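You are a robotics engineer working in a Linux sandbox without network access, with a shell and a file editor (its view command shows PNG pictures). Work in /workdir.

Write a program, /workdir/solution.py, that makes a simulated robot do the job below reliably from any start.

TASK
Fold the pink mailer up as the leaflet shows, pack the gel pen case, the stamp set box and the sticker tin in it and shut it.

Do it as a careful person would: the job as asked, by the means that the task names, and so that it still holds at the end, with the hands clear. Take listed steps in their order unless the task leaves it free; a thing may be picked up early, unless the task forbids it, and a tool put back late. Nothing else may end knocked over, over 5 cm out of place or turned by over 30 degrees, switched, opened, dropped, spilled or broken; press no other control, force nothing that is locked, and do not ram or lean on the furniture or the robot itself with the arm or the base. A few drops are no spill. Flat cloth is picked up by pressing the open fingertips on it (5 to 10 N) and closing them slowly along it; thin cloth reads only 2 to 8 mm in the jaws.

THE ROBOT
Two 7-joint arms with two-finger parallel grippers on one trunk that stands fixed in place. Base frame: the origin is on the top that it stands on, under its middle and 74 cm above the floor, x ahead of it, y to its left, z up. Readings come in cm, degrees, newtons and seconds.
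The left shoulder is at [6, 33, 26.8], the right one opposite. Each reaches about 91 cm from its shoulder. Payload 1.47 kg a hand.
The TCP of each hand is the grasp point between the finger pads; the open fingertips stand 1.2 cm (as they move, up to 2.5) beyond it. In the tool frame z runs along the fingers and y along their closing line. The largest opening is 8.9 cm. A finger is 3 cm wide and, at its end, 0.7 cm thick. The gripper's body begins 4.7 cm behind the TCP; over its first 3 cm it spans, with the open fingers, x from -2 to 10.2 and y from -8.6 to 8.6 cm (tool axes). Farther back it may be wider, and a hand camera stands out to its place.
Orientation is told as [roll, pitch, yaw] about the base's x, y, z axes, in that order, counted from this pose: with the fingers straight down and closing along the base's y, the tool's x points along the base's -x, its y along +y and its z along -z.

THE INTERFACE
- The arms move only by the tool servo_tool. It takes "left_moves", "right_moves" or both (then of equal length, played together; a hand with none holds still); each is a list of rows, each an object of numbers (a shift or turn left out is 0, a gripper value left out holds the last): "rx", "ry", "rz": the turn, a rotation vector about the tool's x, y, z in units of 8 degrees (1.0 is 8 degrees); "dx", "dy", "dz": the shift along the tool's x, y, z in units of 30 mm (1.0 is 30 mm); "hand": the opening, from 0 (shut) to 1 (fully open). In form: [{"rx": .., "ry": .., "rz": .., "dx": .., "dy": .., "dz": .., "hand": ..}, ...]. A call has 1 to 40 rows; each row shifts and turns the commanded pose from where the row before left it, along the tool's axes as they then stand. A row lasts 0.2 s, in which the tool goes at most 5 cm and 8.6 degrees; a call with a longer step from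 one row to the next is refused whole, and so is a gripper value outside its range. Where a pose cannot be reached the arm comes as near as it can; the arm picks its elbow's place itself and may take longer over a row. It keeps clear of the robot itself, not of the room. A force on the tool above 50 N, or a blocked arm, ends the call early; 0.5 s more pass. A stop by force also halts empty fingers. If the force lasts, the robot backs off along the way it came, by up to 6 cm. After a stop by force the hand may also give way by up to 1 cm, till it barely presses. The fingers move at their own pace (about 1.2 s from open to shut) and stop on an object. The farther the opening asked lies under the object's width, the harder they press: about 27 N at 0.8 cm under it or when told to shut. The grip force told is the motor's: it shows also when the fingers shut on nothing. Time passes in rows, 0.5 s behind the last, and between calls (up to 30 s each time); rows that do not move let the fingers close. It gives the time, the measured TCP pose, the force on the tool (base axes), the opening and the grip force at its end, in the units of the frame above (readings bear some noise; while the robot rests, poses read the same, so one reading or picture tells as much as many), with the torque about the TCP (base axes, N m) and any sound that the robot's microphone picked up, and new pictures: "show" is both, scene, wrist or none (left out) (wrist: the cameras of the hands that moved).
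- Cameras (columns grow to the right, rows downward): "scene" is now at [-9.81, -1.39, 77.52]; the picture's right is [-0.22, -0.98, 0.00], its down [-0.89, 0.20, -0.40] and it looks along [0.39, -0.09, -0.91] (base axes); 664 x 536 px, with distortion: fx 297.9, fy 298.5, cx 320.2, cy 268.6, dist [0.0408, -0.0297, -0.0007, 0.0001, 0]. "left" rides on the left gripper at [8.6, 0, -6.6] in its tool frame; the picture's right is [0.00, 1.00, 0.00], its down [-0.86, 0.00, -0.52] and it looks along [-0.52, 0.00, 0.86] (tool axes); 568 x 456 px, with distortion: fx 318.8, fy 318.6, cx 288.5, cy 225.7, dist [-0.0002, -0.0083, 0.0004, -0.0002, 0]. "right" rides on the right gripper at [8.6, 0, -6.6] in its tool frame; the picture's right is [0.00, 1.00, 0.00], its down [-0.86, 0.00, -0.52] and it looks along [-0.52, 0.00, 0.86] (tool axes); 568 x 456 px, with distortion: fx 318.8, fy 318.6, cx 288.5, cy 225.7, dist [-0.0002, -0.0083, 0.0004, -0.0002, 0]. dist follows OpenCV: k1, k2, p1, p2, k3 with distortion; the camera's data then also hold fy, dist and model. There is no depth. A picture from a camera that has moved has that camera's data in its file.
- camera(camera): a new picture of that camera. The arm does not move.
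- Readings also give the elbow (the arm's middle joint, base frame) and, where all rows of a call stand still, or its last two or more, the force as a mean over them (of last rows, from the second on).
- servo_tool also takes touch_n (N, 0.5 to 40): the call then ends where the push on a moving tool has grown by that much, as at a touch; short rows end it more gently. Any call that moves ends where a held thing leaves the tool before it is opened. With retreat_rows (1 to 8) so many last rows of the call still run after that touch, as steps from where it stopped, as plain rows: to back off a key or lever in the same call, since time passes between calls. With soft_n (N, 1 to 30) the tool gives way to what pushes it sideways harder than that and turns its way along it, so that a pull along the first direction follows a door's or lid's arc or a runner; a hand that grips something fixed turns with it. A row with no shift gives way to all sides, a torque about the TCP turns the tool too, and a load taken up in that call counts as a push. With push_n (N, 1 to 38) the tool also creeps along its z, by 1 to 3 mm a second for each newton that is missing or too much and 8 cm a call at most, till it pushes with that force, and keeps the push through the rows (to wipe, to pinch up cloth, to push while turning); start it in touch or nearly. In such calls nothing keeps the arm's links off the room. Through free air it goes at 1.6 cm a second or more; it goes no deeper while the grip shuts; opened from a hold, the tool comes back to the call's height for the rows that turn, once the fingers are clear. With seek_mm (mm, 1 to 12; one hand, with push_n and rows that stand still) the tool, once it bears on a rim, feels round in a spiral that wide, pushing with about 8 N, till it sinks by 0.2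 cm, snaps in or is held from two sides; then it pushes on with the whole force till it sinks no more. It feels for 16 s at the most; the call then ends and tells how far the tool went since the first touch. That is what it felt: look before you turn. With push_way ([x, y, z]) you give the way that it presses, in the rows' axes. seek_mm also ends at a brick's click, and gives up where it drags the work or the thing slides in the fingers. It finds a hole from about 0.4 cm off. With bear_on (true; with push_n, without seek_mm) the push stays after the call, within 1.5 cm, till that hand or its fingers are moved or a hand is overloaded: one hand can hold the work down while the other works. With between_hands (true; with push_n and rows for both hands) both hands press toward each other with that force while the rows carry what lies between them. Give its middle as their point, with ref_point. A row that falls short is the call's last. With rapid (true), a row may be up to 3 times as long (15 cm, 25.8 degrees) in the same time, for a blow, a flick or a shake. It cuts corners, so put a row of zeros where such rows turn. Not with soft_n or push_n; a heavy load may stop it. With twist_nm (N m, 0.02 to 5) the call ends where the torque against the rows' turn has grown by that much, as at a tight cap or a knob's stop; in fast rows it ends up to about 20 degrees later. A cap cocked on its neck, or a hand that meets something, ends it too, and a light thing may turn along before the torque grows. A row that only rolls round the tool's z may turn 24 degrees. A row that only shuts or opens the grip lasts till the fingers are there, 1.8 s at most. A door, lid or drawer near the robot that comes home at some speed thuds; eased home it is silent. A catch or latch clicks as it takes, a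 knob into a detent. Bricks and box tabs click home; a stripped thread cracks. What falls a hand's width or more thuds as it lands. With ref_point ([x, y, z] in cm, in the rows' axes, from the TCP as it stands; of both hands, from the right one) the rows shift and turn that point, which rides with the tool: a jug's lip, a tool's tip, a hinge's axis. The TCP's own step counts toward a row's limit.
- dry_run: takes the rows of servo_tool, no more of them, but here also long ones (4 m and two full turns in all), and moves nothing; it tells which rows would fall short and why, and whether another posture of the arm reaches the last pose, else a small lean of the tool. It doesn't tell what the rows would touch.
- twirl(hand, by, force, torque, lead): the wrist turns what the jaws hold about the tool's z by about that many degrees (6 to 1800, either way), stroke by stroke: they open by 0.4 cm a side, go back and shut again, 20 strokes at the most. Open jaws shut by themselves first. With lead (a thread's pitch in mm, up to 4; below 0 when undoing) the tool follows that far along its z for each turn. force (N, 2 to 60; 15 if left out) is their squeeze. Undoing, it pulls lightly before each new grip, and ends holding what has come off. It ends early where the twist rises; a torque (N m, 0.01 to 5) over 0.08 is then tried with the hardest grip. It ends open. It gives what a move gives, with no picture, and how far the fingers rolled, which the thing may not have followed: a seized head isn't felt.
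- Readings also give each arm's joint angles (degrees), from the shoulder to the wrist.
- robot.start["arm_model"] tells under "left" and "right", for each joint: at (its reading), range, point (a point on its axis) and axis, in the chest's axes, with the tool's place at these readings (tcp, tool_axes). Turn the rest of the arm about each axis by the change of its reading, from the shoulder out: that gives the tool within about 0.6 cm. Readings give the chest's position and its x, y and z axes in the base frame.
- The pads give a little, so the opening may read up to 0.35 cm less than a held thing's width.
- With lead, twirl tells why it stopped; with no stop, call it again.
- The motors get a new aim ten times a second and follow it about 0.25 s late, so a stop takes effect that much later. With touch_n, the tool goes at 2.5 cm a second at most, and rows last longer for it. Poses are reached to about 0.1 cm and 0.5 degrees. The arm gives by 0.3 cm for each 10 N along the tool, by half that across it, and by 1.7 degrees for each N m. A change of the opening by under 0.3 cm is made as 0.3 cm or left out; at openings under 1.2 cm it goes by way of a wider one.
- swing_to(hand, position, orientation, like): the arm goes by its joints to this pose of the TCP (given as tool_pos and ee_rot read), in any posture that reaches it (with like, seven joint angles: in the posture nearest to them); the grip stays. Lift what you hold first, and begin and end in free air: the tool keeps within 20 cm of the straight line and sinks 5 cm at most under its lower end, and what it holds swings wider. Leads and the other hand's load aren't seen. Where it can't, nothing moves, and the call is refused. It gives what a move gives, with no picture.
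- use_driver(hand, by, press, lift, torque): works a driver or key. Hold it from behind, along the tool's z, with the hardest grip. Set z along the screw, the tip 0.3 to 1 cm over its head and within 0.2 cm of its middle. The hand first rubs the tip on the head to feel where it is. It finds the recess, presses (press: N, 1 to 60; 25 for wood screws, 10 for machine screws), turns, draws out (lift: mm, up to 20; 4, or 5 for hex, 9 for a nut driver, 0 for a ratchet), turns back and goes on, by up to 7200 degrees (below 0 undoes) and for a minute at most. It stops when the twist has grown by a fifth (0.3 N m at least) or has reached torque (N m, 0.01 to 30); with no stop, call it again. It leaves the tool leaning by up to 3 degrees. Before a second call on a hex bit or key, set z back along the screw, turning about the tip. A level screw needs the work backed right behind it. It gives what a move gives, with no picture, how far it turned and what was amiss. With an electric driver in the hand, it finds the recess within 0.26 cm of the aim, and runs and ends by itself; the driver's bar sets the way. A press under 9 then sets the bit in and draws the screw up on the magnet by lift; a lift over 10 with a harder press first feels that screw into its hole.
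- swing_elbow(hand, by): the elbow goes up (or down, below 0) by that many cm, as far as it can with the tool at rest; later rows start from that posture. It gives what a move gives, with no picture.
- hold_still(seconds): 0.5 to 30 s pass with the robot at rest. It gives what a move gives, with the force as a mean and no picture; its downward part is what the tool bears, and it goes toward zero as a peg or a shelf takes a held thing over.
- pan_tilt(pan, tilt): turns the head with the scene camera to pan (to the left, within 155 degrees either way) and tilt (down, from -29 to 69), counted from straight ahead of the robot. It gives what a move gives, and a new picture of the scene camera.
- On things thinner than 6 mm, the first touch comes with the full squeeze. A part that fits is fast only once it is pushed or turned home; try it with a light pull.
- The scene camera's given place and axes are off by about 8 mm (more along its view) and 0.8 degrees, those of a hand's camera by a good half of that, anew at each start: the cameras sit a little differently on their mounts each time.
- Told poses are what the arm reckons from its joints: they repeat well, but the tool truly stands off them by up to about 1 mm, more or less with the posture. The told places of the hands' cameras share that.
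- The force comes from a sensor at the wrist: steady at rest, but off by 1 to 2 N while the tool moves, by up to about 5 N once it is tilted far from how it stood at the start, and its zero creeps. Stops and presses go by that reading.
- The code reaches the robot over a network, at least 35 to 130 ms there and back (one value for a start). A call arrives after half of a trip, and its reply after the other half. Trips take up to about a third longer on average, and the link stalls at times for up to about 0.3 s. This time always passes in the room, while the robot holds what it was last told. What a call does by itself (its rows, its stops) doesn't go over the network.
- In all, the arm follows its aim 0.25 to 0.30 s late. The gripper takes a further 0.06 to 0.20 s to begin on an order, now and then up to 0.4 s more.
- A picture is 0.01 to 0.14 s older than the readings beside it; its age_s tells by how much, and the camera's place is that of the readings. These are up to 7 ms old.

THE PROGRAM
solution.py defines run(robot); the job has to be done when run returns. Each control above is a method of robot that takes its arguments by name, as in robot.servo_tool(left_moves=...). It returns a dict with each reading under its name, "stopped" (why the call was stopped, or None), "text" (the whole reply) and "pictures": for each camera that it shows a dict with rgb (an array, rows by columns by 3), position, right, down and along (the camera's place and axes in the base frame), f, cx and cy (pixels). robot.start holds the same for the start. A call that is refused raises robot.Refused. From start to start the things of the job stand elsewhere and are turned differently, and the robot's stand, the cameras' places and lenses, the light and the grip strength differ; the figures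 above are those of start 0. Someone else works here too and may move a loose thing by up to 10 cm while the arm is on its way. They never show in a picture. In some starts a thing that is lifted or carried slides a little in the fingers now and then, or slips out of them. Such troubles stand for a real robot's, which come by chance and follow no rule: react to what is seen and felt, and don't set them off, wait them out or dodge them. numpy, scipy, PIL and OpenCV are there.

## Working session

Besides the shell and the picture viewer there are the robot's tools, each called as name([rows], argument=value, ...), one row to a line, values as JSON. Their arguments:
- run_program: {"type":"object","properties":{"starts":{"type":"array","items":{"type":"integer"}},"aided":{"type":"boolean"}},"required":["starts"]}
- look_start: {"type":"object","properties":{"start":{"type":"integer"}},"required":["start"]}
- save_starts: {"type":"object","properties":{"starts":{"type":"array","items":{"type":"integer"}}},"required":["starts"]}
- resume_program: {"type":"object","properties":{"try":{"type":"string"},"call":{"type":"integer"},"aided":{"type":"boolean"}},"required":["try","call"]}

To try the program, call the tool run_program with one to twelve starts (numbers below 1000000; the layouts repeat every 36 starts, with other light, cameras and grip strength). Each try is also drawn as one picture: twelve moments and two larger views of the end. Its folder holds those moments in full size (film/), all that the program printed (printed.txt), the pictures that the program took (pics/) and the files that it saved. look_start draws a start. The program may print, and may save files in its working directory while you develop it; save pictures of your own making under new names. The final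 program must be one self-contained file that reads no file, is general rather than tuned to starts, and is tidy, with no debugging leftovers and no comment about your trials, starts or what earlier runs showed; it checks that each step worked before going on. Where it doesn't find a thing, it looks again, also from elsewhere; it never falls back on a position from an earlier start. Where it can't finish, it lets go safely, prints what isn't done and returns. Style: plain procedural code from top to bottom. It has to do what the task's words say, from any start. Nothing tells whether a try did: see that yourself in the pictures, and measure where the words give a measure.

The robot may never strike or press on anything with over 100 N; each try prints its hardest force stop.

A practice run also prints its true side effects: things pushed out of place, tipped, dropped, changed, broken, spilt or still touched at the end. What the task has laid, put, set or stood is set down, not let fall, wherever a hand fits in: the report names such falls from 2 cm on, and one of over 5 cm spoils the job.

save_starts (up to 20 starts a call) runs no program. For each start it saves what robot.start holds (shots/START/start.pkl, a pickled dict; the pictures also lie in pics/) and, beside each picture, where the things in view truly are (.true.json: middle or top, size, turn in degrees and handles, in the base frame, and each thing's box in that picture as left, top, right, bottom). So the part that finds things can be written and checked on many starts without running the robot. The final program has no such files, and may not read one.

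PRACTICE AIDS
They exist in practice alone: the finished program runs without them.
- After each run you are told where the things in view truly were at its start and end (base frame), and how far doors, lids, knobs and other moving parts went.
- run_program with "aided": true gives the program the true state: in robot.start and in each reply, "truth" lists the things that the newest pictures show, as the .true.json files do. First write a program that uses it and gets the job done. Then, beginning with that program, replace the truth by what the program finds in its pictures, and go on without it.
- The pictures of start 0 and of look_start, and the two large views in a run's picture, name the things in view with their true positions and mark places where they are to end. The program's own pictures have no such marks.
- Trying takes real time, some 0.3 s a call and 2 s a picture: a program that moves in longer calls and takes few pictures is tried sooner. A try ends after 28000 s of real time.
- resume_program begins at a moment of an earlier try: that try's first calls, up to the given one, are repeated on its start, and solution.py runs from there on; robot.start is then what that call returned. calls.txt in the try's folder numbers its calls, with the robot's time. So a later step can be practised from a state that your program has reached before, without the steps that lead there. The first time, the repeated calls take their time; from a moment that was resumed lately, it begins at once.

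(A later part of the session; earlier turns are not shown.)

run_program(starts=[438,439,440,441,442,444,445,446], aided=true)

```text
start 438: the program ran to its end; ended at 184 s after 86 calls; force stops 0; side effects: none; picture: runs/103_start438/film.png
truly, at the start (base frame, cm): pink mailer middle [20.2, 9.0, 0.2], turned 130.0 degrees; gel pen case middle [14.5, 64.4, 1.4], turned 11.0 degrees; pink mailer inside top [19.9, 8.7, 0.3], turned 130.0 degrees; stamp set box middle [16.1, 56.1, 1.5], turned 11.0 degrees; sticker tin middle [17.8, 47.7, 1.4], turned 11.0 degrees; pink mailer left front ear middle [34.7, 5.8, 0.2], turned to -0.0 degrees (shut 90.0, open 0.0); pink mailer left inner wall middle [33.3, -6.5, 0.2], turned to 0.0 degrees (shut 90.0, open 0.0); pink mailer left wall top middle [31.0, -3.7, 0.2], turned to 0.0 degrees (shut 90.0, open 0.0); pink mailer left outer wall middle [28.6, -0.9, 0.2], turned to -0.0 degrees (shut 90.0, open 0.0); pink mailer front wall middle [27.2, 14.9, 0.2], turned to 0.0 degrees (shut 90.0, open 0.0); pink mailer left back ear middle [21.0, -5.8, 0.2], turned to 0.0 degrees (shut 90.0, open 0.0); order board middle [16.1, 56.1, 0.3], turned 11.0 degrees; caddy middle [16.5, 93.0, 1.8], turned 90.0 degrees; pink mailer back wall middle [13.3, 3.1, 0.2], turned to -0.0 degrees (shut 90.0, open 0.0); pink mailer right front ear middle [19.5, 23.8, 0.2], turned to -0.0 degrees (shut 90.0, open 0.0); burnisher middle [31.5, 89.0, 1.2], turned 94.0 degrees
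truly, at the end (base frame, cm): pink mailer middle [30.4, 26.4, 0.2], turned 81.0 degrees; gel pen case middle [14.5, 64.4, 1.4], turned 11.0 degrees; pink mailer inside top [30.0, 26.4, 0.3], turned 81.0 degrees; stamp set box middle [16.1, 56.1, 1.5], turned 11.0 degrees; pink mailer left lid wing middle [18.8, 17.2, 11.7], turned to 0.3 degrees (shut 90.0, open 0.0); pink mailer tuck flap middle [17.6, 28.4, 19.7], turned to 0.0 degrees (shut 90.0, open 0.0); pink mailer lid middle [20.5, 28.0, 11.7], turned to -0.1 degrees (shut 90.0, open 0.0); pink mailer front wall middle [38.1, 25.1, 2.7], turned to 51.3 degrees (shut 90.0, open 0.0); pink mailer left front ear middle [34.6, 16.5, 4.3], turned to 94.1 degrees (shut 90.0, open 0.0); pink mailer left back ear middle [24.3, 17.3, 4.0], turned to 73.8 degrees (shut 90.0, open 0.0); pink mailer right lid wing middle [22.3, 38.8, 11.7], turned to 0.0 degrees (shut 90.0, open 0.0); pink mailer right front ear middle [40.0, 36.8, 2.7], turned to -0.0 degrees (shut 90.0, open 0.0); pink mailer back wall middle [23.6, 27.5, 3.3], turned to 69.8 degrees (shut 90.0, open 0.0); pink mailer left wall top middle [27.7, 10.0, 0.2], turned to 0.0 degrees (shut 90.0, open 0.0); pink mailer left inner wall middle [27.2, 6.4, 0.2], turned to 0.0 degrees (shut 90.0, open 0.0); pink mailer left outer wall middle [28.3, 13.6, 0.2], turned to 0.0 degrees (shut 90.0, open 0.0)
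truly, parts that move: pink mailer left front ear turns from 90 (shut) to 0 (open) degrees: -0 at the start, -0 to 166 on the way, 94.1 at the end; pink mailer left inner wall turns from 90 (shut) to 0 (open) degrees: 0 at the start, 0 to 0 on the way, 0 at the end; pink mailer left wall top turns from 90 (shut) to 0 (open) degrees: 0 at the start, 0 to 0 on the way, 0 at the end; pink mailer left outer wall turns from 90 (shut) to 0 (open) degrees: -0 at the start, -1.3 to 0.7 on the way, 0 at the end; pink mailer front wall turns from 90 (shut) to 0 (open) degrees: 0 at the start, -42.2 to 89.7 on the way, 51.3 at the end; pink mailer left back ear turns from 90 (shut) to 0 (open) degrees: 0 at the start, 0 to 131.7 on the way, 73.8 at the end; pink mailer back wall turns from 90 (shut) to 0 (open) degrees: -0 at the start, -0 to 136.7 on the way, 69.8 at the end; pink mailer right front ear turns from 90 (shut) to 0 (open) degrees: -0 at the start, -0 to -0 on the way, -0 at the end
Not done: folding the mailer, packing it, shutting it; the right hand could not go its way.

start 439: the program ran to its end; ended at 431 s after 271 calls; force stops 0; side effects: none; picture: runs/103_start439/film.png
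truly, at the start (base frame, cm): pink mailer middle [37.1, -55.3, 0.2], turned 104.0 degrees; gel pen case middle [19.3, -21.3, 1.4], turned 163.0 degrees; pink mailer inside top [36.7, -55.4, 0.3], turned 104.0 degrees; stamp set box middle [21.7, -13.1, 1.5], turned 163.0 degrees; sticker tin middle [24.1, -5.0, 1.4], turned 163.0 degrees; pink mailer front wall middle [45.9, -53.1, 0.2], turned to 0.0 degrees (shut 90.0, open 0.0); pink mailer right outer wall middle [34.0, -42.7, 0.2], turned to -0.0 degrees (shut 90.0, open 0.0); pink mailer right front ear middle [43.0, -41.7, 0.2], turned to -0.0 degrees (shut 90.0, open 0.0); pink mailer right wall top middle [33.1, -39.1, 0.2], turned to 0.0 degrees (shut 90.0, open 0.0); pink mailer back wall middle [28.2, -57.5, 0.2], turned to -0.0 degrees (shut 90.0, open 0.0); pink mailer right back ear middle [25.6, -46.0, 0.2], turned to 0.0 degrees (shut 90.0, open 0.0); order board middle [21.7, -13.1, 0.3], turned 163.0 degrees; pink mailer right inner wall middle [32.2, -35.6, 0.2], turned to 0.0 degrees (shut 90.0, open 0.0); burnisher middle [41.5, 19.0, 1.2], turned 94.0 degrees; pink mailer left front ear middle [48.6, -64.6, 0.2], turned to -0.0 degrees (shut 90.0, open 0.0); pink mailer left outer wall middle [40.2, -67.8, 0.2], turned to -0.0 degrees (shut 90.0, open 0.0)
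truly, at the end (base frame, cm): pink mailer middle [41.3, -20.8, 0.2], turned 76.0 degrees; gel pen case middle [19.3, -21.3, 1.4], turned 163.0 degrees; pink mailer inside top [40.9, -20.7, 0.3], turned 76.0 degrees; stamp set box middle [21.7, -13.1, 1.5], turned 163.0 degrees; sticker tin middle [24.1, -5.0, 1.4], turned 163.0 degrees; pink mailer right lid wing middle [33.7, -7.6, 11.3], turned to 1.2 degrees (shut 90.0, open 0.0); pink mailer left lid wing middle [28.4, -28.9, 11.3], turned to 0.0 degrees (shut 90.0, open 0.0); pink mailer lid middle [31.0, -18.3, 11.3], turned to -20.0 degrees (shut 90.0, open 0.0); pink mailer tuck flap middle [26.3, -17.1, 18.3], turned to 0.0 degrees (shut 90.0, open 0.0); pink mailer right front ear middle [49.0, -13.2, 4.3], turned to 90.6 degrees (shut 90.0, open 0.0); pink mailer right back ear middle [39.6, -10.9, 3.9], turned to 90.4 degrees (shut 90.0, open 0.0); pink mailer left front ear middle [44.9, -33.3, 3.7], turned to 37.7 degrees (shut 90.0, open 0.0); pink mailer left back ear middle [32.1, -30.7, 3.3], turned to 0.0 degrees (shut 90.0, open 0.0); pink mailer back wall middle [34.9, -19.2, 3.4], turned to 75.5 degrees (shut 90.0, open 0.0); pink mailer right outer wall middle [44.4, -8.2, 0.2], turned to -0.0 degrees (shut 90.0, open 0.0); pink mailer front wall middle [48.8, -22.6, 2.8], turned to 53.4 degrees (shut 90.0, open 0.0)
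truly, parts that move: pink mailer front wall turns from 90 (shut) to 0 (open) degrees: 0 at the start, -43.4 to 92.3 on the way, 53.4 at the end; pink mailer right outer wall turns from 90 (shut) to 0 (open) degrees: -0 at the start, -1.6 to 1.9 on the way, -0 at the end; pink mailer right front ear turns from 90 (shut) to 0 (open) degrees: -0 at the start, -0 to 166.3 on the way, 90.6 at the end; pink mailer right wall top turns from 90 (shut) to 0 (open) degrees: 0 at the start, 0 to 0.8 on the way, 0.8 at the end; pink mailer back wall turns from 90 (shut) to 0 (open) degrees: -0 at the start, -0.3 to 137.3 on the way, 75.5 at the end; pink mailer right back ear turns from 90 (shut) to 0 (open) degrees: 0 at the start, 0 to 158.7 on the way, 90.4 at the end; pink mailer right inner wall turns from 90 (shut) to 0 (open) degrees: 0 at the start, 0 to 0.6 on the way, 0.6 at the end; pink mailer left front ear turns from 90 (shut) to 0 (open) degrees: -0 at the start, -0 to 43.7 on the way, 37.7 at the end
Not done: folding the mailer, packing it, shutting it; the tabs of the right side have not clicked home.

start 440: the program ran to its end; ended at 508 s after 277 calls; force stops 0; side effects: none; picture: runs/103_start440/film.png
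truly, at the start (base frame, cm): pink mailer middle [29.1, -21.7, 0.2], turned 73.0 degrees; gel pen case middle [24.7, 10.6, 1.4], turned 154.0 degrees; pink mailer inside top [28.8, -21.6, 0.3], turned 73.0 degrees; stamp set box middle [28.4, 18.3, 1.5], turned 154.0 degrees; sticker tin middle [32.1, 25.9, 1.4], turned 154.0 degrees; pink mailer right front ear middle [41.1, -13.1, 0.2], turned to -0.0 degrees (shut 90.0, open 0.0); pink mailer front wall middle [37.8, -24.4, 0.2], turned to 0.0 degrees (shut 90.0, open 0.0); order board middle [28.4, 18.3, 0.3], turned 154.0 degrees; pink mailer right outer wall middle [32.9, -9.4, 0.2], turned to -0.0 degrees (shut 90.0, open 0.0); pink mailer right wall top middle [34.0, -5.8, 0.2], turned to 0.0 degrees (shut 90.0, open 0.0); pink mailer right inner wall middle [35.0, -2.4, 0.2], turned to 0.0 degrees (shut 90.0, open 0.0); pink mailer right back ear middle [24.0, -7.8, 0.2], turned to 0.0 degrees (shut 90.0, open 0.0); pink mailer left front ear middle [34.3, -35.6, 0.2], turned to -0.0 degrees (shut 90.0, open 0.0); pink mailer back wall middle [20.4, -19.1, 0.2], turned to -0.0 degrees (shut 90.0, open 0.0); pink mailer left outer wall middle [25.4, -34.1, 0.2], turned to -0.0 degrees (shut 90.0, open 0.0); pink mailer left wall top middle [24.3, -37.7, 0.2], turned to 0.0 degrees (shut 90.0, open 0.0)
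truly, at the end (base frame, cm): pink mailer middle [42.5, -23.4, 0.2], turned 82.0 degrees; gel pen case middle [43.6, -23.4, 1.1], turned 82.0 degrees; stamp set box middle [43.1, -23.4, 2.8], turned 82.0 degrees; sticker tin middle [42.6, -23.2, 4.4], turned 82.0 degrees; pink mailer right wall top middle [43.8, -14.2, 6.9], turned to 89.0 degrees (shut 90.0, open 0.0); pink mailer right lid wing middle [43.4, -15.2, 4.3], turned to 94.7 degrees (shut 90.0, open 0.0); pink mailer lid middle [42.3, -23.3, 6.8], turned to 91.4 degrees (shut 90.0, open 0.0); pink mailer right outer wall middle [43.8, -13.8, 3.5], turned to 89.6 degrees (shut 90.0, open 0.0); pink mailer right inner wall middle [43.7, -14.6, 3.6], turned to 90.4 degrees (shut 90.0, open 0.0); pink mailer left wall top middle [41.2, -32.5, 6.9], turned to 84.5 degrees (shut 90.0, open 0.0); pink mailer tuck flap middle [47.8, -24.1, 3.6], turned to 88.1 degrees (shut 90.0, open 0.0); pink mailer front wall middle [48.2, -24.2, 3.5], turned to 90.3 degrees (shut 90.0, open 0.0); pink mailer back wall middle [36.8, -22.5, 3.5], turned to 89.6 degrees (shut 90.0, open 0.0); pink mailer left outer wall middle [41.1, -32.9, 3.5], turned to 89.6 degrees (shut 90.0, open 0.0); pink mailer left lid wing middle [41.1, -31.3, 4.3], turned to 98.1 degrees (shut 90.0, open 0.0); pink mailer left inner wall middle [41.2, -32.2, 3.6], turned to 94.9 degrees (shut 90.0, open 0.0)
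truly, parts that move: pink mailer right front ear turns from 90 (shut) to 0 (open) degrees: -0 at the start, -0 to 164.7 on the way, 89.5 at the end; pink mailer front wall turns from 90 (shut) to 0 (open) degrees: 0 at the start, -43.2 to 90.9 on the way, 90.3 at the end; pink mailer right outer wall turns from 90 (shut) to 0 (open) degrees: -0 at the start, -0.8 to 90.4 on the way, 89.6 at the end; pink mailer right wall top turns from 90 (shut) to 0 (open) degrees: 0 at the start, 0 to 89.8 on the way, 89 at the end; pink mailer right inner wall turns from 90 (shut) to 0 (open) degrees: 0 at the start, 0 to 110 on the way, 90.4 at the end; pink mailer right back ear turns from 90 (shut) to 0 (open) degrees: 0 at the start, 0 to 160.3 on the way, 89.5 at the end; pink mailer left front ear turns from 90 (shut) to 0 (open) degrees: -0 at the start, -0 to 159.5 on the way, 89.5 at the end; pink mailer back wall turns from 90 (shut) to 0 (open) degrees: -0 at the start, -0 to 137 on the way, 89.6 at the end
Done: the mailer is folded, packed and shut.

start 441: the program ran to its end; ended at 515 s after 271 calls; force stops 0; side effects: none; picture: runs/103_start441/film.png
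truly, at the start (base frame, cm): pink mailer middle [39.6, -24.0, 0.2], turned 97.0 degrees; gel pen case middle [17.6, 19.8, 1.4], turned -2.0 degrees; pink mailer inside top [39.2, -24.0, 0.3], turned 97.0 degrees; stamp set box middle [17.4, 11.3, 1.5], turned -2.0 degrees; sticker tin middle [17.1, 2.8, 1.4], turned -2.0 degrees; pink mailer left outer wall middle [41.1, -36.8, 0.2], turned to -0.0 degrees (shut 90.0, open 0.0); pink mailer left wall top middle [41.5, -40.5, 0.2], turned to 0.0 degrees (shut 90.0, open 0.0); pink mailer left inner wall middle [42.0, -44.1, 0.2], turned to 0.0 degrees (shut 90.0, open 0.0); pink mailer left front ear middle [49.9, -34.6, 0.2], turned to -0.0 degrees (shut 90.0, open 0.0); pink mailer left back ear middle [32.0, -36.7, 0.2], turned to 0.0 degrees (shut 90.0, open 0.0); pink mailer right inner wall middle [37.2, -3.8, 0.2], turned to 0.0 degrees (shut 90.0, open 0.0); pink mailer front wall middle [48.6, -22.9, 0.2], turned to -0.0 degrees (shut 90.0, open 0.0); pink mailer back wall middle [30.5, -25.0, 0.2], turned to -0.0 degrees (shut 90.0, open 0.0); pink mailer right wall top middle [37.6, -7.4, 0.2], turned to 0.0 degrees (shut 90.0, open 0.0); pink mailer right front ear middle [47.1, -11.2, 0.2], turned to -0.0 degrees (shut 90.0, open 0.0); pink mailer right outer wall middle [38.0, -11.1, 0.2], turned to -0.0 degrees (shut 90.0, open 0.0)
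truly, at the end (base frame, cm): pink mailer middle [44.1, -21.7, 0.2], turned 91.0 degrees; gel pen case middle [45.1, -21.3, 1.1], turned 92.0 degrees; stamp set box middle [44.6, -21.8, 2.8], turned 92.0 degrees; sticker tin middle [44.2, -21.5, 4.4], turned -89.0 degrees; pink mailer right wall top middle [43.9, -12.4, 6.9], turned to 89.4 degrees (shut 90.0, open 0.0); pink mailer right lid wing middle [43.7, -13.5, 4.3], turned to 95.6 degrees (shut 90.0, open 0.0); pink mailer right outer wall middle [43.9, -12.1, 3.5], turned to 89.6 degrees (shut 90.0, open 0.0); pink mailer right inner wall middle [44.0, -12.8, 3.6], turned to 90.0 degrees (shut 90.0, open 0.0); pink mailer lid middle [43.9, -21.7, 6.8], turned to 91.4 degrees (shut 90.0, open 0.0); pink mailer tuck flap middle [49.5, -21.6, 3.7], turned to 88.2 degrees (shut 90.0, open 0.0); pink mailer back wall middle [38.3, -21.8, 3.5], turned to 89.6 degrees (shut 90.0, open 0.0); pink mailer left wall top middle [44.2, -30.9, 6.9], turned to 83.2 degrees (shut 90.0, open 0.0); pink mailer front wall middle [49.8, -21.6, 3.5], turned to 90.3 degrees (shut 90.0, open 0.0); pink mailer left outer wall middle [44.2, -31.3, 3.5], turned to 89.6 degrees (shut 90.0, open 0.0); pink mailer left lid wing middle [43.9, -29.7, 4.3], turned to 99.9 degrees (shut 90.0, open 0.0); pink mailer left inner wall middle [44.2, -30.6, 3.6], turned to 96.2 degrees (shut 90.0, open 0.0)
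truly, parts that move: pink mailer left outer wall turns from 90 (shut) to 0 (open) degrees: -0 at the start, -1.2 to 90.3 on the way, 89.6 at the end; pink mailer left wall top turns from 90 (shut) to 0 (open) degrees: 0 at the start, 0 to 86.7 on the way, 83.2 at the end; pink mailer left inner wall turns from 90 (shut) to 0 (open) degrees: 0 at the start, 0 to 109.3 on the way, 96.2 at the end; pink mailer left front ear turns from 90 (shut) to 0 (open) degrees: -0 at the start, -0 to 159 on the way, 89.5 at the end; pink mailer left back ear turns from 90 (shut) to 0 (open) degrees: 0 at the start, -0.6 to 160.8 on the way, 89.5 at the end; pink mailer right inner wall turns from 90 (shut) to 0 (open) degrees: 0 at the start, 0 to 107.6 on the way, 90 at the end; pink mailer front wall turns from 90 (shut) to 0 (open) degrees: -0 at the start, -43.5 to 91.1 on the way, 90.3 at the end; pink mailer back wall turns from 90 (shut) to 0 (open) degrees: -0 at the start, -0 to 136.9 on the way, 89.6 at the end
Done: the mailer is folded, packed and shut.

start 442: the program ran to its end; ended at 570 s after 297 calls; force stops 0; side effects: none; picture: runs/103_start442/film.png
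truly, at the start (base frame, cm): pink mailer middle [25.0, -17.5, 0.2], turned 56.0 degrees; gel pen case middle [27.3, 19.1, 1.4], turned 177.0 degrees; pink mailer inside top [24.7, -17.2, 0.3], turned 56.0 degrees; stamp set box middle [27.7, 27.6, 1.5], turned 177.0 degrees; sticker tin middle [28.2, 36.1, 1.4], turned 177.0 degrees; pink mailer right front ear middle [39.0, -12.6, 0.2], turned to -0.0 degrees (shut 90.0, open 0.0); pink mailer right wall top middle [34.3, -3.6, 0.2], turned to 0.0 degrees (shut 90.0, open 0.0); pink mailer right inner wall middle [36.3, -0.6, 0.2], turned to 0.0 degrees (shut 90.0, open 0.0); pink mailer right outer wall middle [32.2, -6.7, 0.2], turned to -0.0 degrees (shut 90.0, open 0.0); pink mailer front wall middle [32.5, -22.5, 0.2], turned to 0.0 degrees (shut 90.0, open 0.0); order board middle [27.7, 27.6, 0.3], turned 177.0 degrees; pink mailer right back ear middle [24.1, -2.7, 0.2], turned to 0.0 degrees (shut 90.0, open 0.0); pink mailer back wall middle [17.4, -12.4, 0.2], turned to -0.0 degrees (shut 90.0, open 0.0); pink mailer left front ear middle [25.9, -32.3, 0.2], turned to -0.0 degrees (shut 90.0, open 0.0); pink mailer right lid wing middle [16.1, 1.7, 0.2], turned to 0.0 degrees (shut 90.0, open 0.0); pink mailer left outer wall middle [17.8, -28.2, 0.2], turned to -0.0 degrees (shut 90.0, open 0.0)
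truly, at the end (base frame, cm): pink mailer middle [37.8, -24.5, 0.2], turned 85.0 degrees; gel pen case middle [39.0, -24.8, 1.1], turned -95.0 degrees; pink mailer inside top [37.4, -24.5, 0.3], turned 85.0 degrees; stamp set box middle [38.4, -24.4, 2.8], turned 86.0 degrees; sticker tin middle [37.6, -24.6, 4.4], turned -95.0 degrees; pink mailer right wall top middle [38.5, -15.3, 6.9], turned to 89.6 degrees (shut 90.0, open 0.0); pink mailer right lid wing middle [38.2, -16.3, 4.3], turned to 96.1 degrees (shut 90.0, open 0.0); pink mailer right outer wall middle [38.6, -14.9, 3.5], turned to 89.6 degrees (shut 90.0, open 0.0); pink mailer right inner wall middle [38.5, -15.6, 3.6], turned to 89.8 degrees (shut 90.0, open 0.0); pink mailer lid middle [37.6, -24.5, 6.7], turned to 91.5 degrees (shut 90.0, open 0.0); pink mailer left wall top middle [37.0, -33.7, 6.9], turned to 87.8 degrees (shut 90.0, open 0.0); pink mailer tuck flap middle [43.2, -24.9, 3.6], turned to 88.1 degrees (shut 90.0, open 0.0); pink mailer back wall middle [32.0, -24.0, 3.5], turned to 89.8 degrees (shut 90.0, open 0.0); pink mailer front wall middle [43.5, -25.0, 3.5], turned to 90.5 degrees (shut 90.0, open 0.0); pink mailer left outer wall middle [37.0, -34.1, 3.5], turned to 89.6 degrees (shut 90.0, open 0.0); pink mailer left lid wing middle [36.9, -32.5, 4.3], turned to 98.4 degrees (shut 90.0, open 0.0)
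truly, parts that move: pink mailer right front ear turns from 90 (shut) to 0 (open) degrees: -0 at the start, -0 to 164.4 on the way, 89.5 at the end; pink mailer right wall top turns from 90 (shut) to 0 (open) degrees: 0 at the start, 0 to 90.4 on the way, 89.6 at the end; pink mailer right inner wall turns from 90 (shut) to 0 (open) degrees: 0 at the start, 0 to 108.3 on the way, 89.8 at the end; pink mailer right outer wall turns from 90 (shut) to 0 (open) degrees: -0 at the start, -1.5 to 90.4 on the way, 89.6 at the end; pink mailer front wall turns from 90 (shut) to 0 (open) degrees: 0 at the start, -43.5 to 91.1 on the way, 90.5 at the end; pink mailer right back ear turns from 90 (shut) to 0 (open) degrees: 0 at the start, 0 to 159.1 on the way, 89.5 at the end; pink mailer back wall turns from 90 (shut) to 0 (open) degrees: -0 at the start, -0 to 137.2 on the way, 89.8 at the end; pink mailer left front ear turns from 90 (shut) to 0 (open) degrees: -0 at the start, -0 to 156.4 on the way, 89.5 at the end
Done: the mailer is folded, packed and shut.

start 444: the program ran to its end; ended at 318 s after 170 calls; force stops 0; side effects: none; picture: runs/103_start444/film.png
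truly, at the start (base frame, cm): pink mailer middle [25.8, -23.4, 0.2], turned 56.0 degrees; gel pen case middle [28.9, 13.4, 1.4], turned -175.0 degrees; pink mailer inside top [25.4, -23.2, 0.3], turned 56.0 degrees; stamp set box middle [28.1, 21.8, 1.5], turned -175.0 degrees; sticker tin middle [27.3, 30.3, 1.4], turned -175.0 degrees; order board middle [28.1, 21.8, 0.3], turned -175.0 degrees; pink mailer right front ear middle [39.8, -18.5, 0.2], turned to -0.0 degrees (shut 90.0, open 0.0); pink mailer front wall middle [33.3, -28.4, 0.2], turned to 0.0 degrees (shut 90.0, open 0.0); pink mailer right outer wall middle [32.9, -12.6, 0.2], turned to -0.0 degrees (shut 90.0, open 0.0); pink mailer right wall top middle [35.0, -9.5, 0.2], turned to 0.0 degrees (shut 90.0, open 0.0); pink mailer right inner wall middle [37.0, -6.5, 0.2], turned to 0.0 degrees (shut 90.0, open 0.0); pink mailer left front ear middle [26.7, -38.2, 0.2], turned to -0.0 degrees (shut 90.0, open 0.0); pink mailer right back ear middle [24.8, -8.6, 0.2], turned to 0.0 degrees (shut 90.0, open 0.0); pink mailer back wall middle [18.2, -18.3, 0.2], turned to -0.0 degrees (shut 90.0, open 0.0); pink mailer left outer wall middle [18.6, -34.2, 0.2], turned to -0.0 degrees (shut 90.0, open 0.0); pink mailer left wall top middle [16.6, -37.2, 0.2], turned to 0.0 degrees (shut 90.0, open 0.0)
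truly, at the end (base frame, cm): pink mailer middle [35.4, -24.9, 0.2], turned 78.0 degrees; gel pen case middle [28.9, 13.4, 1.4], turned -175.0 degrees; pink mailer inside top [35.0, -24.8, 0.3], turned 78.0 degrees; stamp set box middle [28.1, 21.8, 1.5], turned -175.0 degrees; sticker tin middle [27.3, 30.3, 1.4], turned -175.0 degrees; pink mailer right lid wing middle [27.5, -12.1, 11.4], turned to 1.2 degrees (shut 90.0, open 0.0); pink mailer left lid wing middle [23.1, -33.5, 11.4], turned to -1.3 degrees (shut 90.0, open 0.0); pink mailer tuck flap middle [20.8, -21.9, 18.6], turned to -0.0 degrees (shut 90.0, open 0.0); pink mailer lid middle [25.3, -22.8, 11.4], turned to -18.6 degrees (shut 90.0, open 0.0); pink mailer right back ear middle [33.4, -14.4, 3.9], turned to 74.9 degrees (shut 90.0, open 0.0); pink mailer left front ear middle [41.7, -35.1, 3.4], turned to 100.1 degrees (shut 90.0, open 0.0); pink mailer right front ear middle [45.3, -17.3, 3.5], turned to 86.8 degrees (shut 90.0, open 0.0); pink mailer left back ear middle [29.6, -33.2, 3.9], turned to 88.3 degrees (shut 90.0, open 0.0); pink mailer right outer wall middle [38.0, -12.2, 0.2], turned to 0.2 degrees (shut 90.0, open 0.0); pink mailer back wall middle [29.0, -23.6, 3.4], turned to 76.1 degrees (shut 90.0, open 0.0); pink mailer right wall top middle [38.8, -8.6, 0.2], turned to 0.6 degrees (shut 90.0, open 0.0)
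truly, parts that move: pink mailer right front ear turns from 90 (shut) to 0 (open) degrees: -0 at the start, -0 to 165 on the way, 86.8 at the end; pink mailer front wall turns from 90 (shut) to 0 (open) degrees: 0 at the start, -43.7 to 89.8 on the way, 14.9 at the end; pink mailer right outer wall turns from 90 (shut) to 0 (open) degrees: -0 at the start, -1.2 to 0.7 on the way, 0.2 at the end; pink mailer right wall top turns from 90 (shut) to 0 (open) degrees: 0 at the start, 0 to 0.7 on the way, 0.6 at the end; pink mailer right inner wall turns from 90 (shut) to 0 (open) degrees: 0 at the start, 0 to 0.6 on the way, 0.5 at the end; pink mailer left front ear turns from 90 (shut) to 0 (open) degrees: -0 at the start, -0 to 172 on the way, 100.1 at the end; pink mailer right back ear turns from 90 (shut) to 0 (open) degrees: 0 at the start, 0 to 158.9 on the way, 74.9 at the end; pink mailer back wall turns from 90 (shut) to 0 (open) degrees: -0 at the start, -0 to 137.3 on the way, 76.1 at the end
Not done: folding the mailer, packing it, shutting it; the tabs of the right side have not clicked home.

start 445: the program ran to its end; ended at 587 s after 308 calls; force stops 0; side effects: none; picture: runs/103_start445/film.png
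truly, at the start (base frame, cm): pink mailer middle [19.8, -22.3, 0.2], turned 88.0 degrees; gel pen case middle [10.7, 14.0, 1.4], turned 97.0 degrees; pink mailer inside top [19.4, -22.3, 0.3], turned 88.0 degrees; stamp set box middle [19.1, 15.1, 1.5], turned 97.0 degrees; sticker tin middle [27.5, 16.2, 1.4], turned 97.0 degrees; pink mailer left front ear middle [28.3, -34.5, 0.2], turned to -0.0 degrees (shut 90.0, open 0.0); pink mailer front wall middle [28.9, -22.7, 0.2], turned to 0.0 degrees (shut 90.0, open 0.0); pink mailer left outer wall middle [19.3, -35.3, 0.2], turned to -0.0 degrees (shut 90.0, open 0.0); pink mailer right inner wall middle [20.6, -2.1, 0.2], turned to 0.0 degrees (shut 90.0, open 0.0); pink mailer right front ear middle [29.3, -10.9, 0.2], turned to -0.0 degrees (shut 90.0, open 0.0); order board middle [19.1, 15.1, 0.3], turned 97.0 degrees; pink mailer right wall top middle [20.5, -5.7, 0.2], turned to 0.0 degrees (shut 90.0, open 0.0); pink mailer right outer wall middle [20.3, -9.4, 0.2], turned to -0.0 degrees (shut 90.0, open 0.0); pink mailer left back ear middle [10.4, -33.7, 0.2], turned to 0.0 degrees (shut 90.0, open 0.0); pink mailer back wall middle [10.7, -21.9, 0.2], turned to -0.0 degrees (shut 90.0, open 0.0); pink mailer right back ear middle [11.3, -10.2, 0.2], turned to 0.0 degrees (shut 90.0, open 0.0)
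truly, at the end (base frame, cm): pink mailer middle [33.3, -27.5, 0.2], turned 92.0 degrees; gel pen case middle [34.4, -27.3, 1.1], turned -87.0 degrees; pink mailer inside top [32.9, -27.5, 0.3], turned 92.0 degrees; stamp set box middle [33.9, -27.4, 2.8], turned -87.0 degrees; sticker tin middle [33.3, -27.8, 4.4], turned 93.0 degrees; pink mailer right wall top middle [32.9, -18.3, 6.8], turned to 92.6 degrees (shut 90.0, open 0.0); pink mailer right lid wing middle [32.7, -19.3, 4.3], turned to 94.9 degrees (shut 90.0, open 0.0); pink mailer right outer wall middle [32.9, -17.9, 3.5], turned to 89.6 degrees (shut 90.0, open 0.0); pink mailer right inner wall middle [33.0, -18.6, 3.5], turned to 86.8 degrees (shut 90.0, open 0.0); pink mailer lid middle [33.1, -27.5, 6.8], turned to 91.4 degrees (shut 90.0, open 0.0); pink mailer tuck flap middle [38.7, -27.3, 3.7], turned to 88.2 degrees (shut 90.0, open 0.0); pink mailer back wall middle [27.6, -27.8, 3.5], turned to 89.5 degrees (shut 90.0, open 0.0); pink mailer left wall top middle [33.7, -36.8, 6.9], turned to 88.2 degrees (shut 90.0, open 0.0); pink mailer front wall middle [39.0, -27.3, 3.5], turned to 90.5 degrees (shut 90.0, open 0.0); pink mailer left outer wall middle [33.7, -37.1, 3.5], turned to 89.6 degrees (shut 90.0, open 0.0); pink mailer left lid wing middle [33.4, -35.6, 4.3], turned to 98.5 degrees (shut 90.0, open 0.0)
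truly, parts that move: pink mailer left front ear turns from 90 (shut) to 0 (open) degrees: -0 at the start, -0 to 158.5 on the way, 89.5 at the end; pink mailer front wall turns from 90 (shut) to 0 (open) degrees: 0 at the start, -42.7 to 91.1 on the way, 90.5 at the end; pink mailer left outer wall turns from 90 (shut) to 0 (open) degrees: -0 at the start, -2 to 90.3 on the way, 89.6 at the end; pink mailer right inner wall turns from 90 (shut) to 0 (open) degrees: 0 at the start, 0 to 102.5 on the way, 86.8 at the end; pink mailer right front ear turns from 90 (shut) to 0 (open) degrees: -0 at the start, -0 to 166.9 on the way, 89.5 at the end; pink mailer right wall top turns from 90 (shut) to 0 (open) degrees: 0 at the start, 0 to 94 on the way, 92.6 at the end; pink mailer right outer wall turns from 90 (shut) to 0 (open) degrees: -0 at the start, -2 to 90.5 on the way, 89.6 at the end; pink mailer left back ear turns from 90 (shut) to 0 (open) degrees: 0 at the start, -0.3 to 154.9 on the way, 89.5 at the end
Done: the mailer is folded, packed and shut.

start 446: the program ran to its end; ended at 507 s after 279 calls; force stops 0; side effects: none; picture: runs/103_start446/film.png
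truly, at the start (base frame, cm): pink mailer middle [37.6, 19.6, 0.2], turned 111.0 degrees; gel pen case middle [15.6, 68.0, 1.4], turned 9.0 degrees; pink mailer inside top [37.2, 19.4, 0.3], turned 111.0 degrees; stamp set box middle [16.9, 59.6, 1.5], turned 9.0 degrees; sticker tin middle [18.1, 51.2, 1.4], turned 9.0 degrees; pink mailer left inner wall middle [45.0, 0.7, 0.2], turned to 0.0 degrees (shut 90.0, open 0.0); pink mailer left wall top middle [43.7, 4.1, 0.2], turned to 0.0 degrees (shut 90.0, open 0.0); pink mailer left front ear middle [50.2, 11.9, 0.2], turned to -0.0 degrees (shut 90.0, open 0.0); pink mailer left outer wall middle [42.3, 7.5, 0.2], turned to 0.0 degrees (shut 90.0, open 0.0); pink mailer left back ear middle [33.6, 5.3, 0.2], turned to 0.0 degrees (shut 90.0, open 0.0); pink mailer front wall middle [46.0, 22.9, 0.2], turned to -0.0 degrees (shut 90.0, open 0.0); pink mailer back wall middle [29.1, 16.2, 0.2], turned to 0.0 degrees (shut 90.0, open 0.0); pink mailer left lid wing middle [24.8, 2.8, 0.2], turned to 0.0 degrees (shut 90.0, open 0.0); order board middle [16.9, 59.6, 0.3], turned 9.0 degrees; pink mailer lid middle [20.8, 13.0, 0.2], turned to 0.0 degrees (shut 90.0, open 0.0); pink mailer right front ear middle [41.6, 33.8, 0.2], turned to -0.0 degrees (shut 90.0, open 0.0)
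truly, at the end (base frame, cm): pink mailer left wall top middle [42.8, 11.3, 6.9], turned to 90.6 degrees (shut 90.0, open 0.0); pink mailer left lid wing middle [42.5, 12.2, 4.2], turned to 94.4 degrees (shut 90.0, open 0.0); pink mailer left outer wall middle [42.8, 10.9, 3.5], turned to 89.6 degrees (shut 90.0, open 0.0); pink mailer left inner wall middle [42.8, 11.6, 3.6], turned to 88.8 degrees (shut 90.0, open 0.0); pink mailer lid middle [41.8, 20.5, 6.7], turned to 91.5 degrees (shut 90.0, open 0.0); pink mailer tuck flap middle [47.4, 21.0, 3.6], turned to 88.1 degrees (shut 90.0, open 0.0); pink mailer back wall middle [36.2, 20.0, 3.5], turned to 90.0 degrees (shut 90.0, open 0.0); pink mailer front wall middle [47.7, 21.0, 3.5], turned to 90.4 degrees (shut 90.0, open 0.0); pink mailer right wall top middle [41.1, 29.7, 6.9], turned to 85.9 degrees (shut 90.0, open 0.0); pink mailer right outer wall middle [41.1, 30.0, 3.5], turned to 89.6 degrees (shut 90.0, open 0.0); pink mailer right inner wall middle [41.1, 29.3, 3.6], turned to 93.5 degrees (shut 90.0, open 0.0); pink mailer right lid wing middle [41.0, 28.5, 4.3], turned to 99.6 degrees (shut 90.0, open 0.0); order board middle [16.9, 59.6, 0.3], turned 9.0 degrees
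truly, parts that move: pink mailer left inner wall turns from 90 (shut) to 0 (open) degrees: 0 at the start, 0 to 108.7 on the way, 88.8 at the end; pink mailer left wall top turns from 90 (shut) to 0 (open) degrees: 0 at the start, 0 to 92.1 on the way, 90.6 at the end; pink mailer left front ear turns from 90 (shut) to 0 (open) degrees: -0 at the start, -0 to 165.2 on the way, 89.5 at the end; pink mailer left outer wall turns from 90 (shut) to 0 (open) degrees: 0 at the start, -0.7 to 90.4 on the way, 89.6 at the end; pink mailer left back ear turns from 90 (shut) to 0 (open) degrees: 0 at the start, 0 to 161 on the way, 89.5 at the end; pink mailer front wall turns from 90 (shut) to 0 (open) degrees: -0 at the start, -42.9 to 90.9 on the way, 90.4 at the end; pink mailer back wall turns from 90 (shut) to 0 (open) degrees: 0 at the start, 0 to 137.1 on the way, 90 at the end; pink mailer left lid wing turns from 90 (shut) to 0 (open) degrees: 0 at the start, 0 to 164.3 on the way, 94.4 at the end
Done: the mailer is folded, packed and shut.
```

```bash
cd /workdir/dev; python3 sm.py 103_ | grep -v 'left the tool\|item not seen'
```

```text
# 103_start438 [179s c83] Not done: folding the mailer, packing it, shutting it; the right hand could not go its way.
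   [52s c21] look l ok 0.93 moved(-0.1 -0.2 0) | true (0.0 0.6 z0.2 y-0 t0)
   [179s c83] short: right 13.6 [175.8 -28.  -94.4 163.6  24.3 -43.7  49.1] row 8 (row 8: joint 1 at its end (1 is at the shoulder)
   [179s c83] TROUBLE the right hand could not go its way
# 103_start439 [424s c268] Not done: folding the mailer, packing it, shutting it; the tabs of the right side have not clicked home.
   [40s c16] short: left 7.7 [ 52.2  52.9  35.9  53.3 -33.1  49.3  29.3] row 11 (row 11: the arm would meet the other arm
   [40s c17] swing refused left it found no way there; nothing moved
   [133s c70] look l ok 0.94 moved(0.0 -0.1 0) back=65 | true (-0.5 -0.2 z0.2 y0 t0) back=66
   [218s c111] look r BAD 0.33 moved(0.0 0.0 0) lid=-25 back=88 | true (-2.8 8.7 z0.2 y-9 t0) front=50 back=73 rfe=38 lid=-18 rbe=0
   [220s c113] look r ok 0.53 moved(-2.8 3.2 -14) lid=-21 back=81 | true (-1.3 5.4 z0.2 y4 t0) front=50 back=73 rfe=38 lid=-18 rbe=0
   [255s c149]   sticks out 23992 6319
   [255s c149]   sticks out 6278 2772
   [266s c156] look r ok 0.63 moved(-1.2 5.7 4) back=75 front=51 | true (-0.1 -0.3 z0.2 y0 t0) rfe=38 front=50
   [332s c202]   sticks out 23773 1887
   [341s c205] side right width 0.0 clicks 0   clicks 0
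   [372s c227] side right width 0.0 clicks 0   clicks 0
   [403s c249] side right width 0.0 clicks 0   clicks 0
   [424s c268] TROUBLE the tabs of the right side have not clicked home
# 103_start440 [505s c275] Done: the mailer is folded, packed and shut.
   [37s c17] look l ok 0.95 moved(-0.0 0.2 -1) | true (-0.2 -0.5 z0.2 y1 t0)
   [40s c19] look l ok 0.94 moved(-1.0 -0.3 -0) | true (0.8 -0.2 z0.2 y1 t0)
# 103_start441 [512s c269] Done: the mailer is folded, packed and shut.
   [319s c175] short: left 5.5 [175.4 -71.5 -89.5  90.7 -70.6  70.2  -2.2] row 4 (row 4: joint 1 at its end (1 is at the shoulder)
   [320s c176] short: left 4.0 [175.4 -69.1 -89.4  89.9 -68.3  70.4  -2.4] row 1 (row 1: joint 1 at its end (1 is at the shoulder)
# 103_start442 [566s c295] Done: the mailer is folded, packed and shut.
   [128s c65] short: left 14.1 [-114.9  -56.5  100.9   69.7  -99.9  -94.7  175.5] row 1 (row 1: joint 6, 7 at its end (1 is at the shoulder)
   [375s c201]   put False 0.0 [-0.  0.  0.]
# 103_start444 [311s c167] Not done: folding the mailer, packing it, shutting it; the tabs of the right side have not clicked home.
   [90s c46] look l ok 0.78 moved(0.5 0.5 1) | true (-0.5 -0.3 z0.2 y-1 t0)
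   [136s c68] look l ok 0.76 moved(0.1 -0.0 -0) back=65 | true (-0.6 -0.3 z0.2 y-1 t0) back=67
   [246s c131]   sticks out 22467 1670
   [246s c131]   sticks out 5471 709
   [290s c148] side right width 0.0 clicks 0   clicks 0
   [311s c167] TROUBLE the tabs of the right side have not clicked home
# 103_start445 [583s c306] Done: the mailer is folded, packed and shut.
   [272s c151] side left width 1.69 clicks 0 side left width 0.96 clicks 0
   [329s c183]   pick failed [ 0.  0. -0.]
   [374s c202] look r ok 0.61 moved(0.2 -0.0 -0) | true (0.1 0.2 z0.2 y-1 t0)
   [388s c211]   pick failed [-0.  0.  0.]
# 103_start446 [503s c277] Done: the mailer is folded, packed and shut.
   [34s c17] look r ok 0.89 moved(-0.2 -0.8 -1) | true (0.1 0.5 z0.2 y-0 t0)
   [218s c122]   sticks out 5312 94
   [382s c219] look l ok 0.59 moved(-0.1 0.2 0) | true (0.3 -0.1 z0.2 y-0 t0)
```

```bash
cd /workdir/dev; sed -n 5,50p ../runs/103_start439/log.txt | cut -c1-190; echo; sed -n 10,50p ../runs/103_start444/log.txt | cut -c1-190; echo; tail -22 ../runs/103_start438/log.txt | cut -c1-200
```

```text
[33s c13] look r ok 0.95 moved(-0.5 0.4 -0) | true (-0.3 -0.4 z0.2 y1 t0)
[37s c15] look r ok 0.85 moved(0.1 -0.4 0) | true (-0.4 0.0 z0.2 y0 t0)
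[40s c16] short: left 7.7 [ 52.2  52.9  35.9  53.3 -33.1  49.3  29.3] ['left hand out of reach, approached as far as the arm can: row 11 (row 11: the arm would meet the other arm; short by 1
[40s c17] swing refused left it found no way there; nothing moved
[43s c19] look l ok 0.95 moved(-0.6 0.3 1) | true (0.2 -0.2 z0.2 y-0 t0)
[43s c19] calibrated 3 0.89 {'left': array([ 0.1, -0.4, -0.4, -0.2,  0. ,  0.4]), 'right': array([-0.1,  0.2,  0.2, -0.4, -0.3, -0.1])}
[43s c19] == raise_front right
[43s c19]   pin 13 2 3.0 -4.5
[50s c22] look r ok 0.92 moved(0.0 -0.1 0) | true (-0.2 -0.1 z0.2 y0 t0)
[60s c31] look r ok 0.88 moved(-0.0 -0.1 -0) | true (-0.2 -0.1 z0.2 y0 t0)
[79s c43] plan tuck 8 [array([ 48., -43.,   2.])] (np.float64(1.2), np.float64(7.3))
[86s c44]   tilt 0.0
[90s c45] == raise_back right
[92s c48] look l ok 0.96 moved(0.4 -0.1 0) | true (-0.4 -0.3 z0.2 y-1 t0)
[92s c48]   pin back 0
[113s c62]   tip 110 0.48 [-1.  0. 18.]
[114s c63]   tip 120 0.48 [-6.  4. 22.]
[115s c64]   tip 130 0.48 [-2.  0.  6.]
[133s c70] look l ok 0.94 moved(0.0 -0.1 0) back=65 | true (-0.5 -0.2 z0.2 y0 t0) back=66
[133s c70] plan inner 9 [array([ 44., -30.,  -3.])] (np.float64(1.2), np.float64(0.2))
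[138s c71]   tilt 0.0
[142s c74] look l ok 0.93 moved(-0.2 -0.1 -0) back=66 | true (-0.3 -0.2 z0.2 y0 t0) back=68
[142s c74] == fold_ears left
[161s c79] == take_ears left
[167s c82] look l ok 0.83 moved(-0.0 -0.0 -1) back=80 | true (-0.3 -0.2 z0.2 y-0 t0) back=79
[182s c95]   pressed 10 8 -0.0 1.12
[183s c96] == bend_lid_back right
[187s c98] look r ok 0.90 moved(-0.1 -0.2 -1) | true (-0.2 -0.2 z0.2 y1 t0)
[198s c103] look r ok 0.89 moved(-0.1 -0.1 -0) lid=-25 | true (-0.3 -0.2 z0.2 y-0 t0) front=83 back=84 lid=-19
[198s c103] == fold_ears right
[201s c104] stopped: stopped in row 14 (left hand): the held thing left the tool; the commanded pose is now the measured one
[218s c111] look r BAD 0.33 moved(0.0 0.0 0) lid=-25 back=88 | true (-2.8 8.7 z0.2 y-9 t0) front=50 back=73 rfe=38 lid=-18 rbe=0
[220s c113] look r ok 0.53 moved(-2.8 3.2 -14) lid=-21 back=81 | true (-1.3 5.4 z0.2 y4 t0) front=50 back=73 rfe=38 lid=-18 rbe=0
[244s c142]   pressed 6 27 0.45 0.35
[246s c143] == roll_side right
[255s c149]   sticks out 23992 6319
[255s c149]   sticks out 6278 2772
[257s c150] SLIP the mailer keeps slipping from the left hand
[257s c150] == take_anew right
[266s c156] look r ok 0.63 moved(-1.2 5.7 4) back=75 front=51 | true (-0.1 -0.3 z0.2 y0 t0) rfe=38 front=50
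[278s c162] == take_ears left
[285s c165] look l ok 0.88 moved(0.2 0.1 0) back=78 lid=-17 | true (-0.3 -0.4 z0.2 y0 t0) rfe=38 back=76 rbe=0 lid=-14
[301s c179]   pressed 11 8 0.03 1.02
[302s c180] == bend_lid_back right
[306s c182] look r ok 0.75 moved(-0.2 0.1 0) | true (-0.2 -0.3 z0.2 y1 t0) back=83 rfe=38
[317s c187] look r ok 0.76 moved(-0.2 -0.0 -1) lid=-24 | true (-0.2 -0.3 z0.2 y1 t0) back=83 lid=-20 rfe=38

[42s c19] == raise_front right
[42s c19]   pin 0 18 0.0 -1.0
[50s c22] look r ok 0.84 moved(-0.2 -0.5 -0) | true (0.1 0.3 z0.2 y-0 t0)
[57s c29] look r ok 0.85 moved(0.0 0.0 -0) | true (0.1 0.3 z0.2 y-0 t0)
[78s c41] plan tuck 10 [array([ 41., -19.,  -4.])] (np.float64(1.3), np.float64(0.1))
[84s c42]   tilt 0.0
[88s c43] == raise_back right
[90s c46] look l ok 0.78 moved(0.5 0.5 1) | true (-0.5 -0.3 z0.2 y-1 t0)
[90s c46]   pin back 0
[109s c57]   tip 110 0.48 [-1. -2. 19.]
[110s c58]   tip 120 0.48 [-4. -2. 16.]
[111s c59]   tip 130 0.48 [-1.  1.  7.]
[130s c64] untwist left [ 141.  -15. -104.  116.    9.   48.   26.] [30.  2.  0. 92. 23. 75. 24.]
[136s c68] look l ok 0.76 moved(0.1 -0.0 -0) back=65 | true (-0.6 -0.3 z0.2 y-1 t0) back=67
[136s c68] plan inner 3 [array([ 38., -23.,  -3.])] (np.float64(0.5), np.float64(0.2))
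[141s c69]   tilt 0.0
[144s c72] look l ok 0.74 moved(-0.3 -0.2 -1) back=67 | true (-0.3 -0.1 z0.2 y-1 t0) back=68
[144s c72] == fold_ears left
[162s c77] == take_ears left
[169s c80] look l ok 0.78 moved(-0.1 0.1 0) back=80 | true (-0.2 -0.1 z0.2 y-1 t0) back=79
[191s c99]   pressed 10 14 0.1 1.28
[192s c100] == bend_lid_back right
[196s c102] look r ok 0.89 moved(0.0 -0.2 -0) | true (-0.3 -0.1 z0.2 y1 t0)
[208s c107] look r ok 0.91 moved(-0.1 0.0 -0) lid=-27 | true (-0.2 -0.1 z0.2 y-0 t0) back=84 lid=-20
[208s c107] == fold_ears right
[228s c114] look r ok 0.93 moved(-0.1 -0.1 -1) lid=-21 back=84 | true (-0.2 0.0 z0.2 y0 t0) back=84 lid=-20
[237s c124]   pressed 4 11 0.07 0.99
[238s c125] == roll_side right
[246s c131]   sticks out 22467 1670
[246s c131]   sticks out 5471 709
[255s c134] side right width 3.48 clicks 0
[259s c136] grip stopped stopped in row 2 (right hand): the held thing left the tool; the commanded pose is now the measured one
[273s c141] side right width 2.07 clicks 0
[288s c146] stopped: stopped in row 4 (right hand): the held thing left the tool; the commanded pose is now the measured one
[290s c148] side right width 0.0 clicks 0
[310s c165]   clicks 0
[311s c167] TROUBLE the tabs of the right side have not clicked home

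[62s c27] look r ok 0.97 moved(-0.2 0.2 0) | true (-0.0 0.0 z0.2 y0 t0)
[62s c27] calibrated 4 0.96 {'left': array([-0.2,  0.2,  1.1,  0. , -0.2,  0.2]), 'right': array([ 0.1, -0.2,  0.2,  0. , -0.3, -0.4])}
[62s c27] == raise_front left
[62s c27]   pin 3 6 6.0 -4.5
[69s c30] look l ok 0.96 moved(-0.0 -0.1 -0) | true (-0.1 0.2 z0.2 y0 t0)
[76s c37] look l ok 0.95 moved(0.0 0.0 0) | true (-0.1 0.2 z0.2 y-0 t0)
[98s c49] plan tuck 11 [array([37., 16., 10.])] (np.float64(1.6), np.float64(4.3))
[106s c50]   tilt 0.0
[109s c51] == raise_back left
[112s c54] look r ok 0.92 moved(0.4 0.2 -1) | true (-0.4 0.1 z0.2 y1 t0)
[112s c54]   pin back 0
[130s c65]   tip 110 0.48 [-1.  1. 15.]
[131s c66]   tip 120 0.48 [-2. -0. 14.]
[132s c67]   tip 130 0.48 [-1. -1.  7.]
[150s c73] look r ok 0.94 moved(0.0 -0.1 -0) back=64 | true (-0.4 0.1 z0.2 y1 t0) back=66
[150s c73] plan inner 6 [array([33., 26., -9.])] (np.float64(2.5), np.float64(3.4))
[155s c74]   tilt 0.0
[159s c77] look r ok 0.96 moved(-0.1 0.1 0) back=66 | true (-0.3 0.1 z0.2 y1 t0) back=67
[159s c77] == fold_ears right
[177s c82] == take_ears right
[179s c83] short: right 13.6 [175.8 -28.  -94.4 163.6  24.3 -43.7  49.1] ['right hand out of reach, approached as far as the arm can: row 8 (row 8: joint 1 at its end (1 is at the shoulder); short by 
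[179s c83] TROUBLE the right hand could not go its way
```

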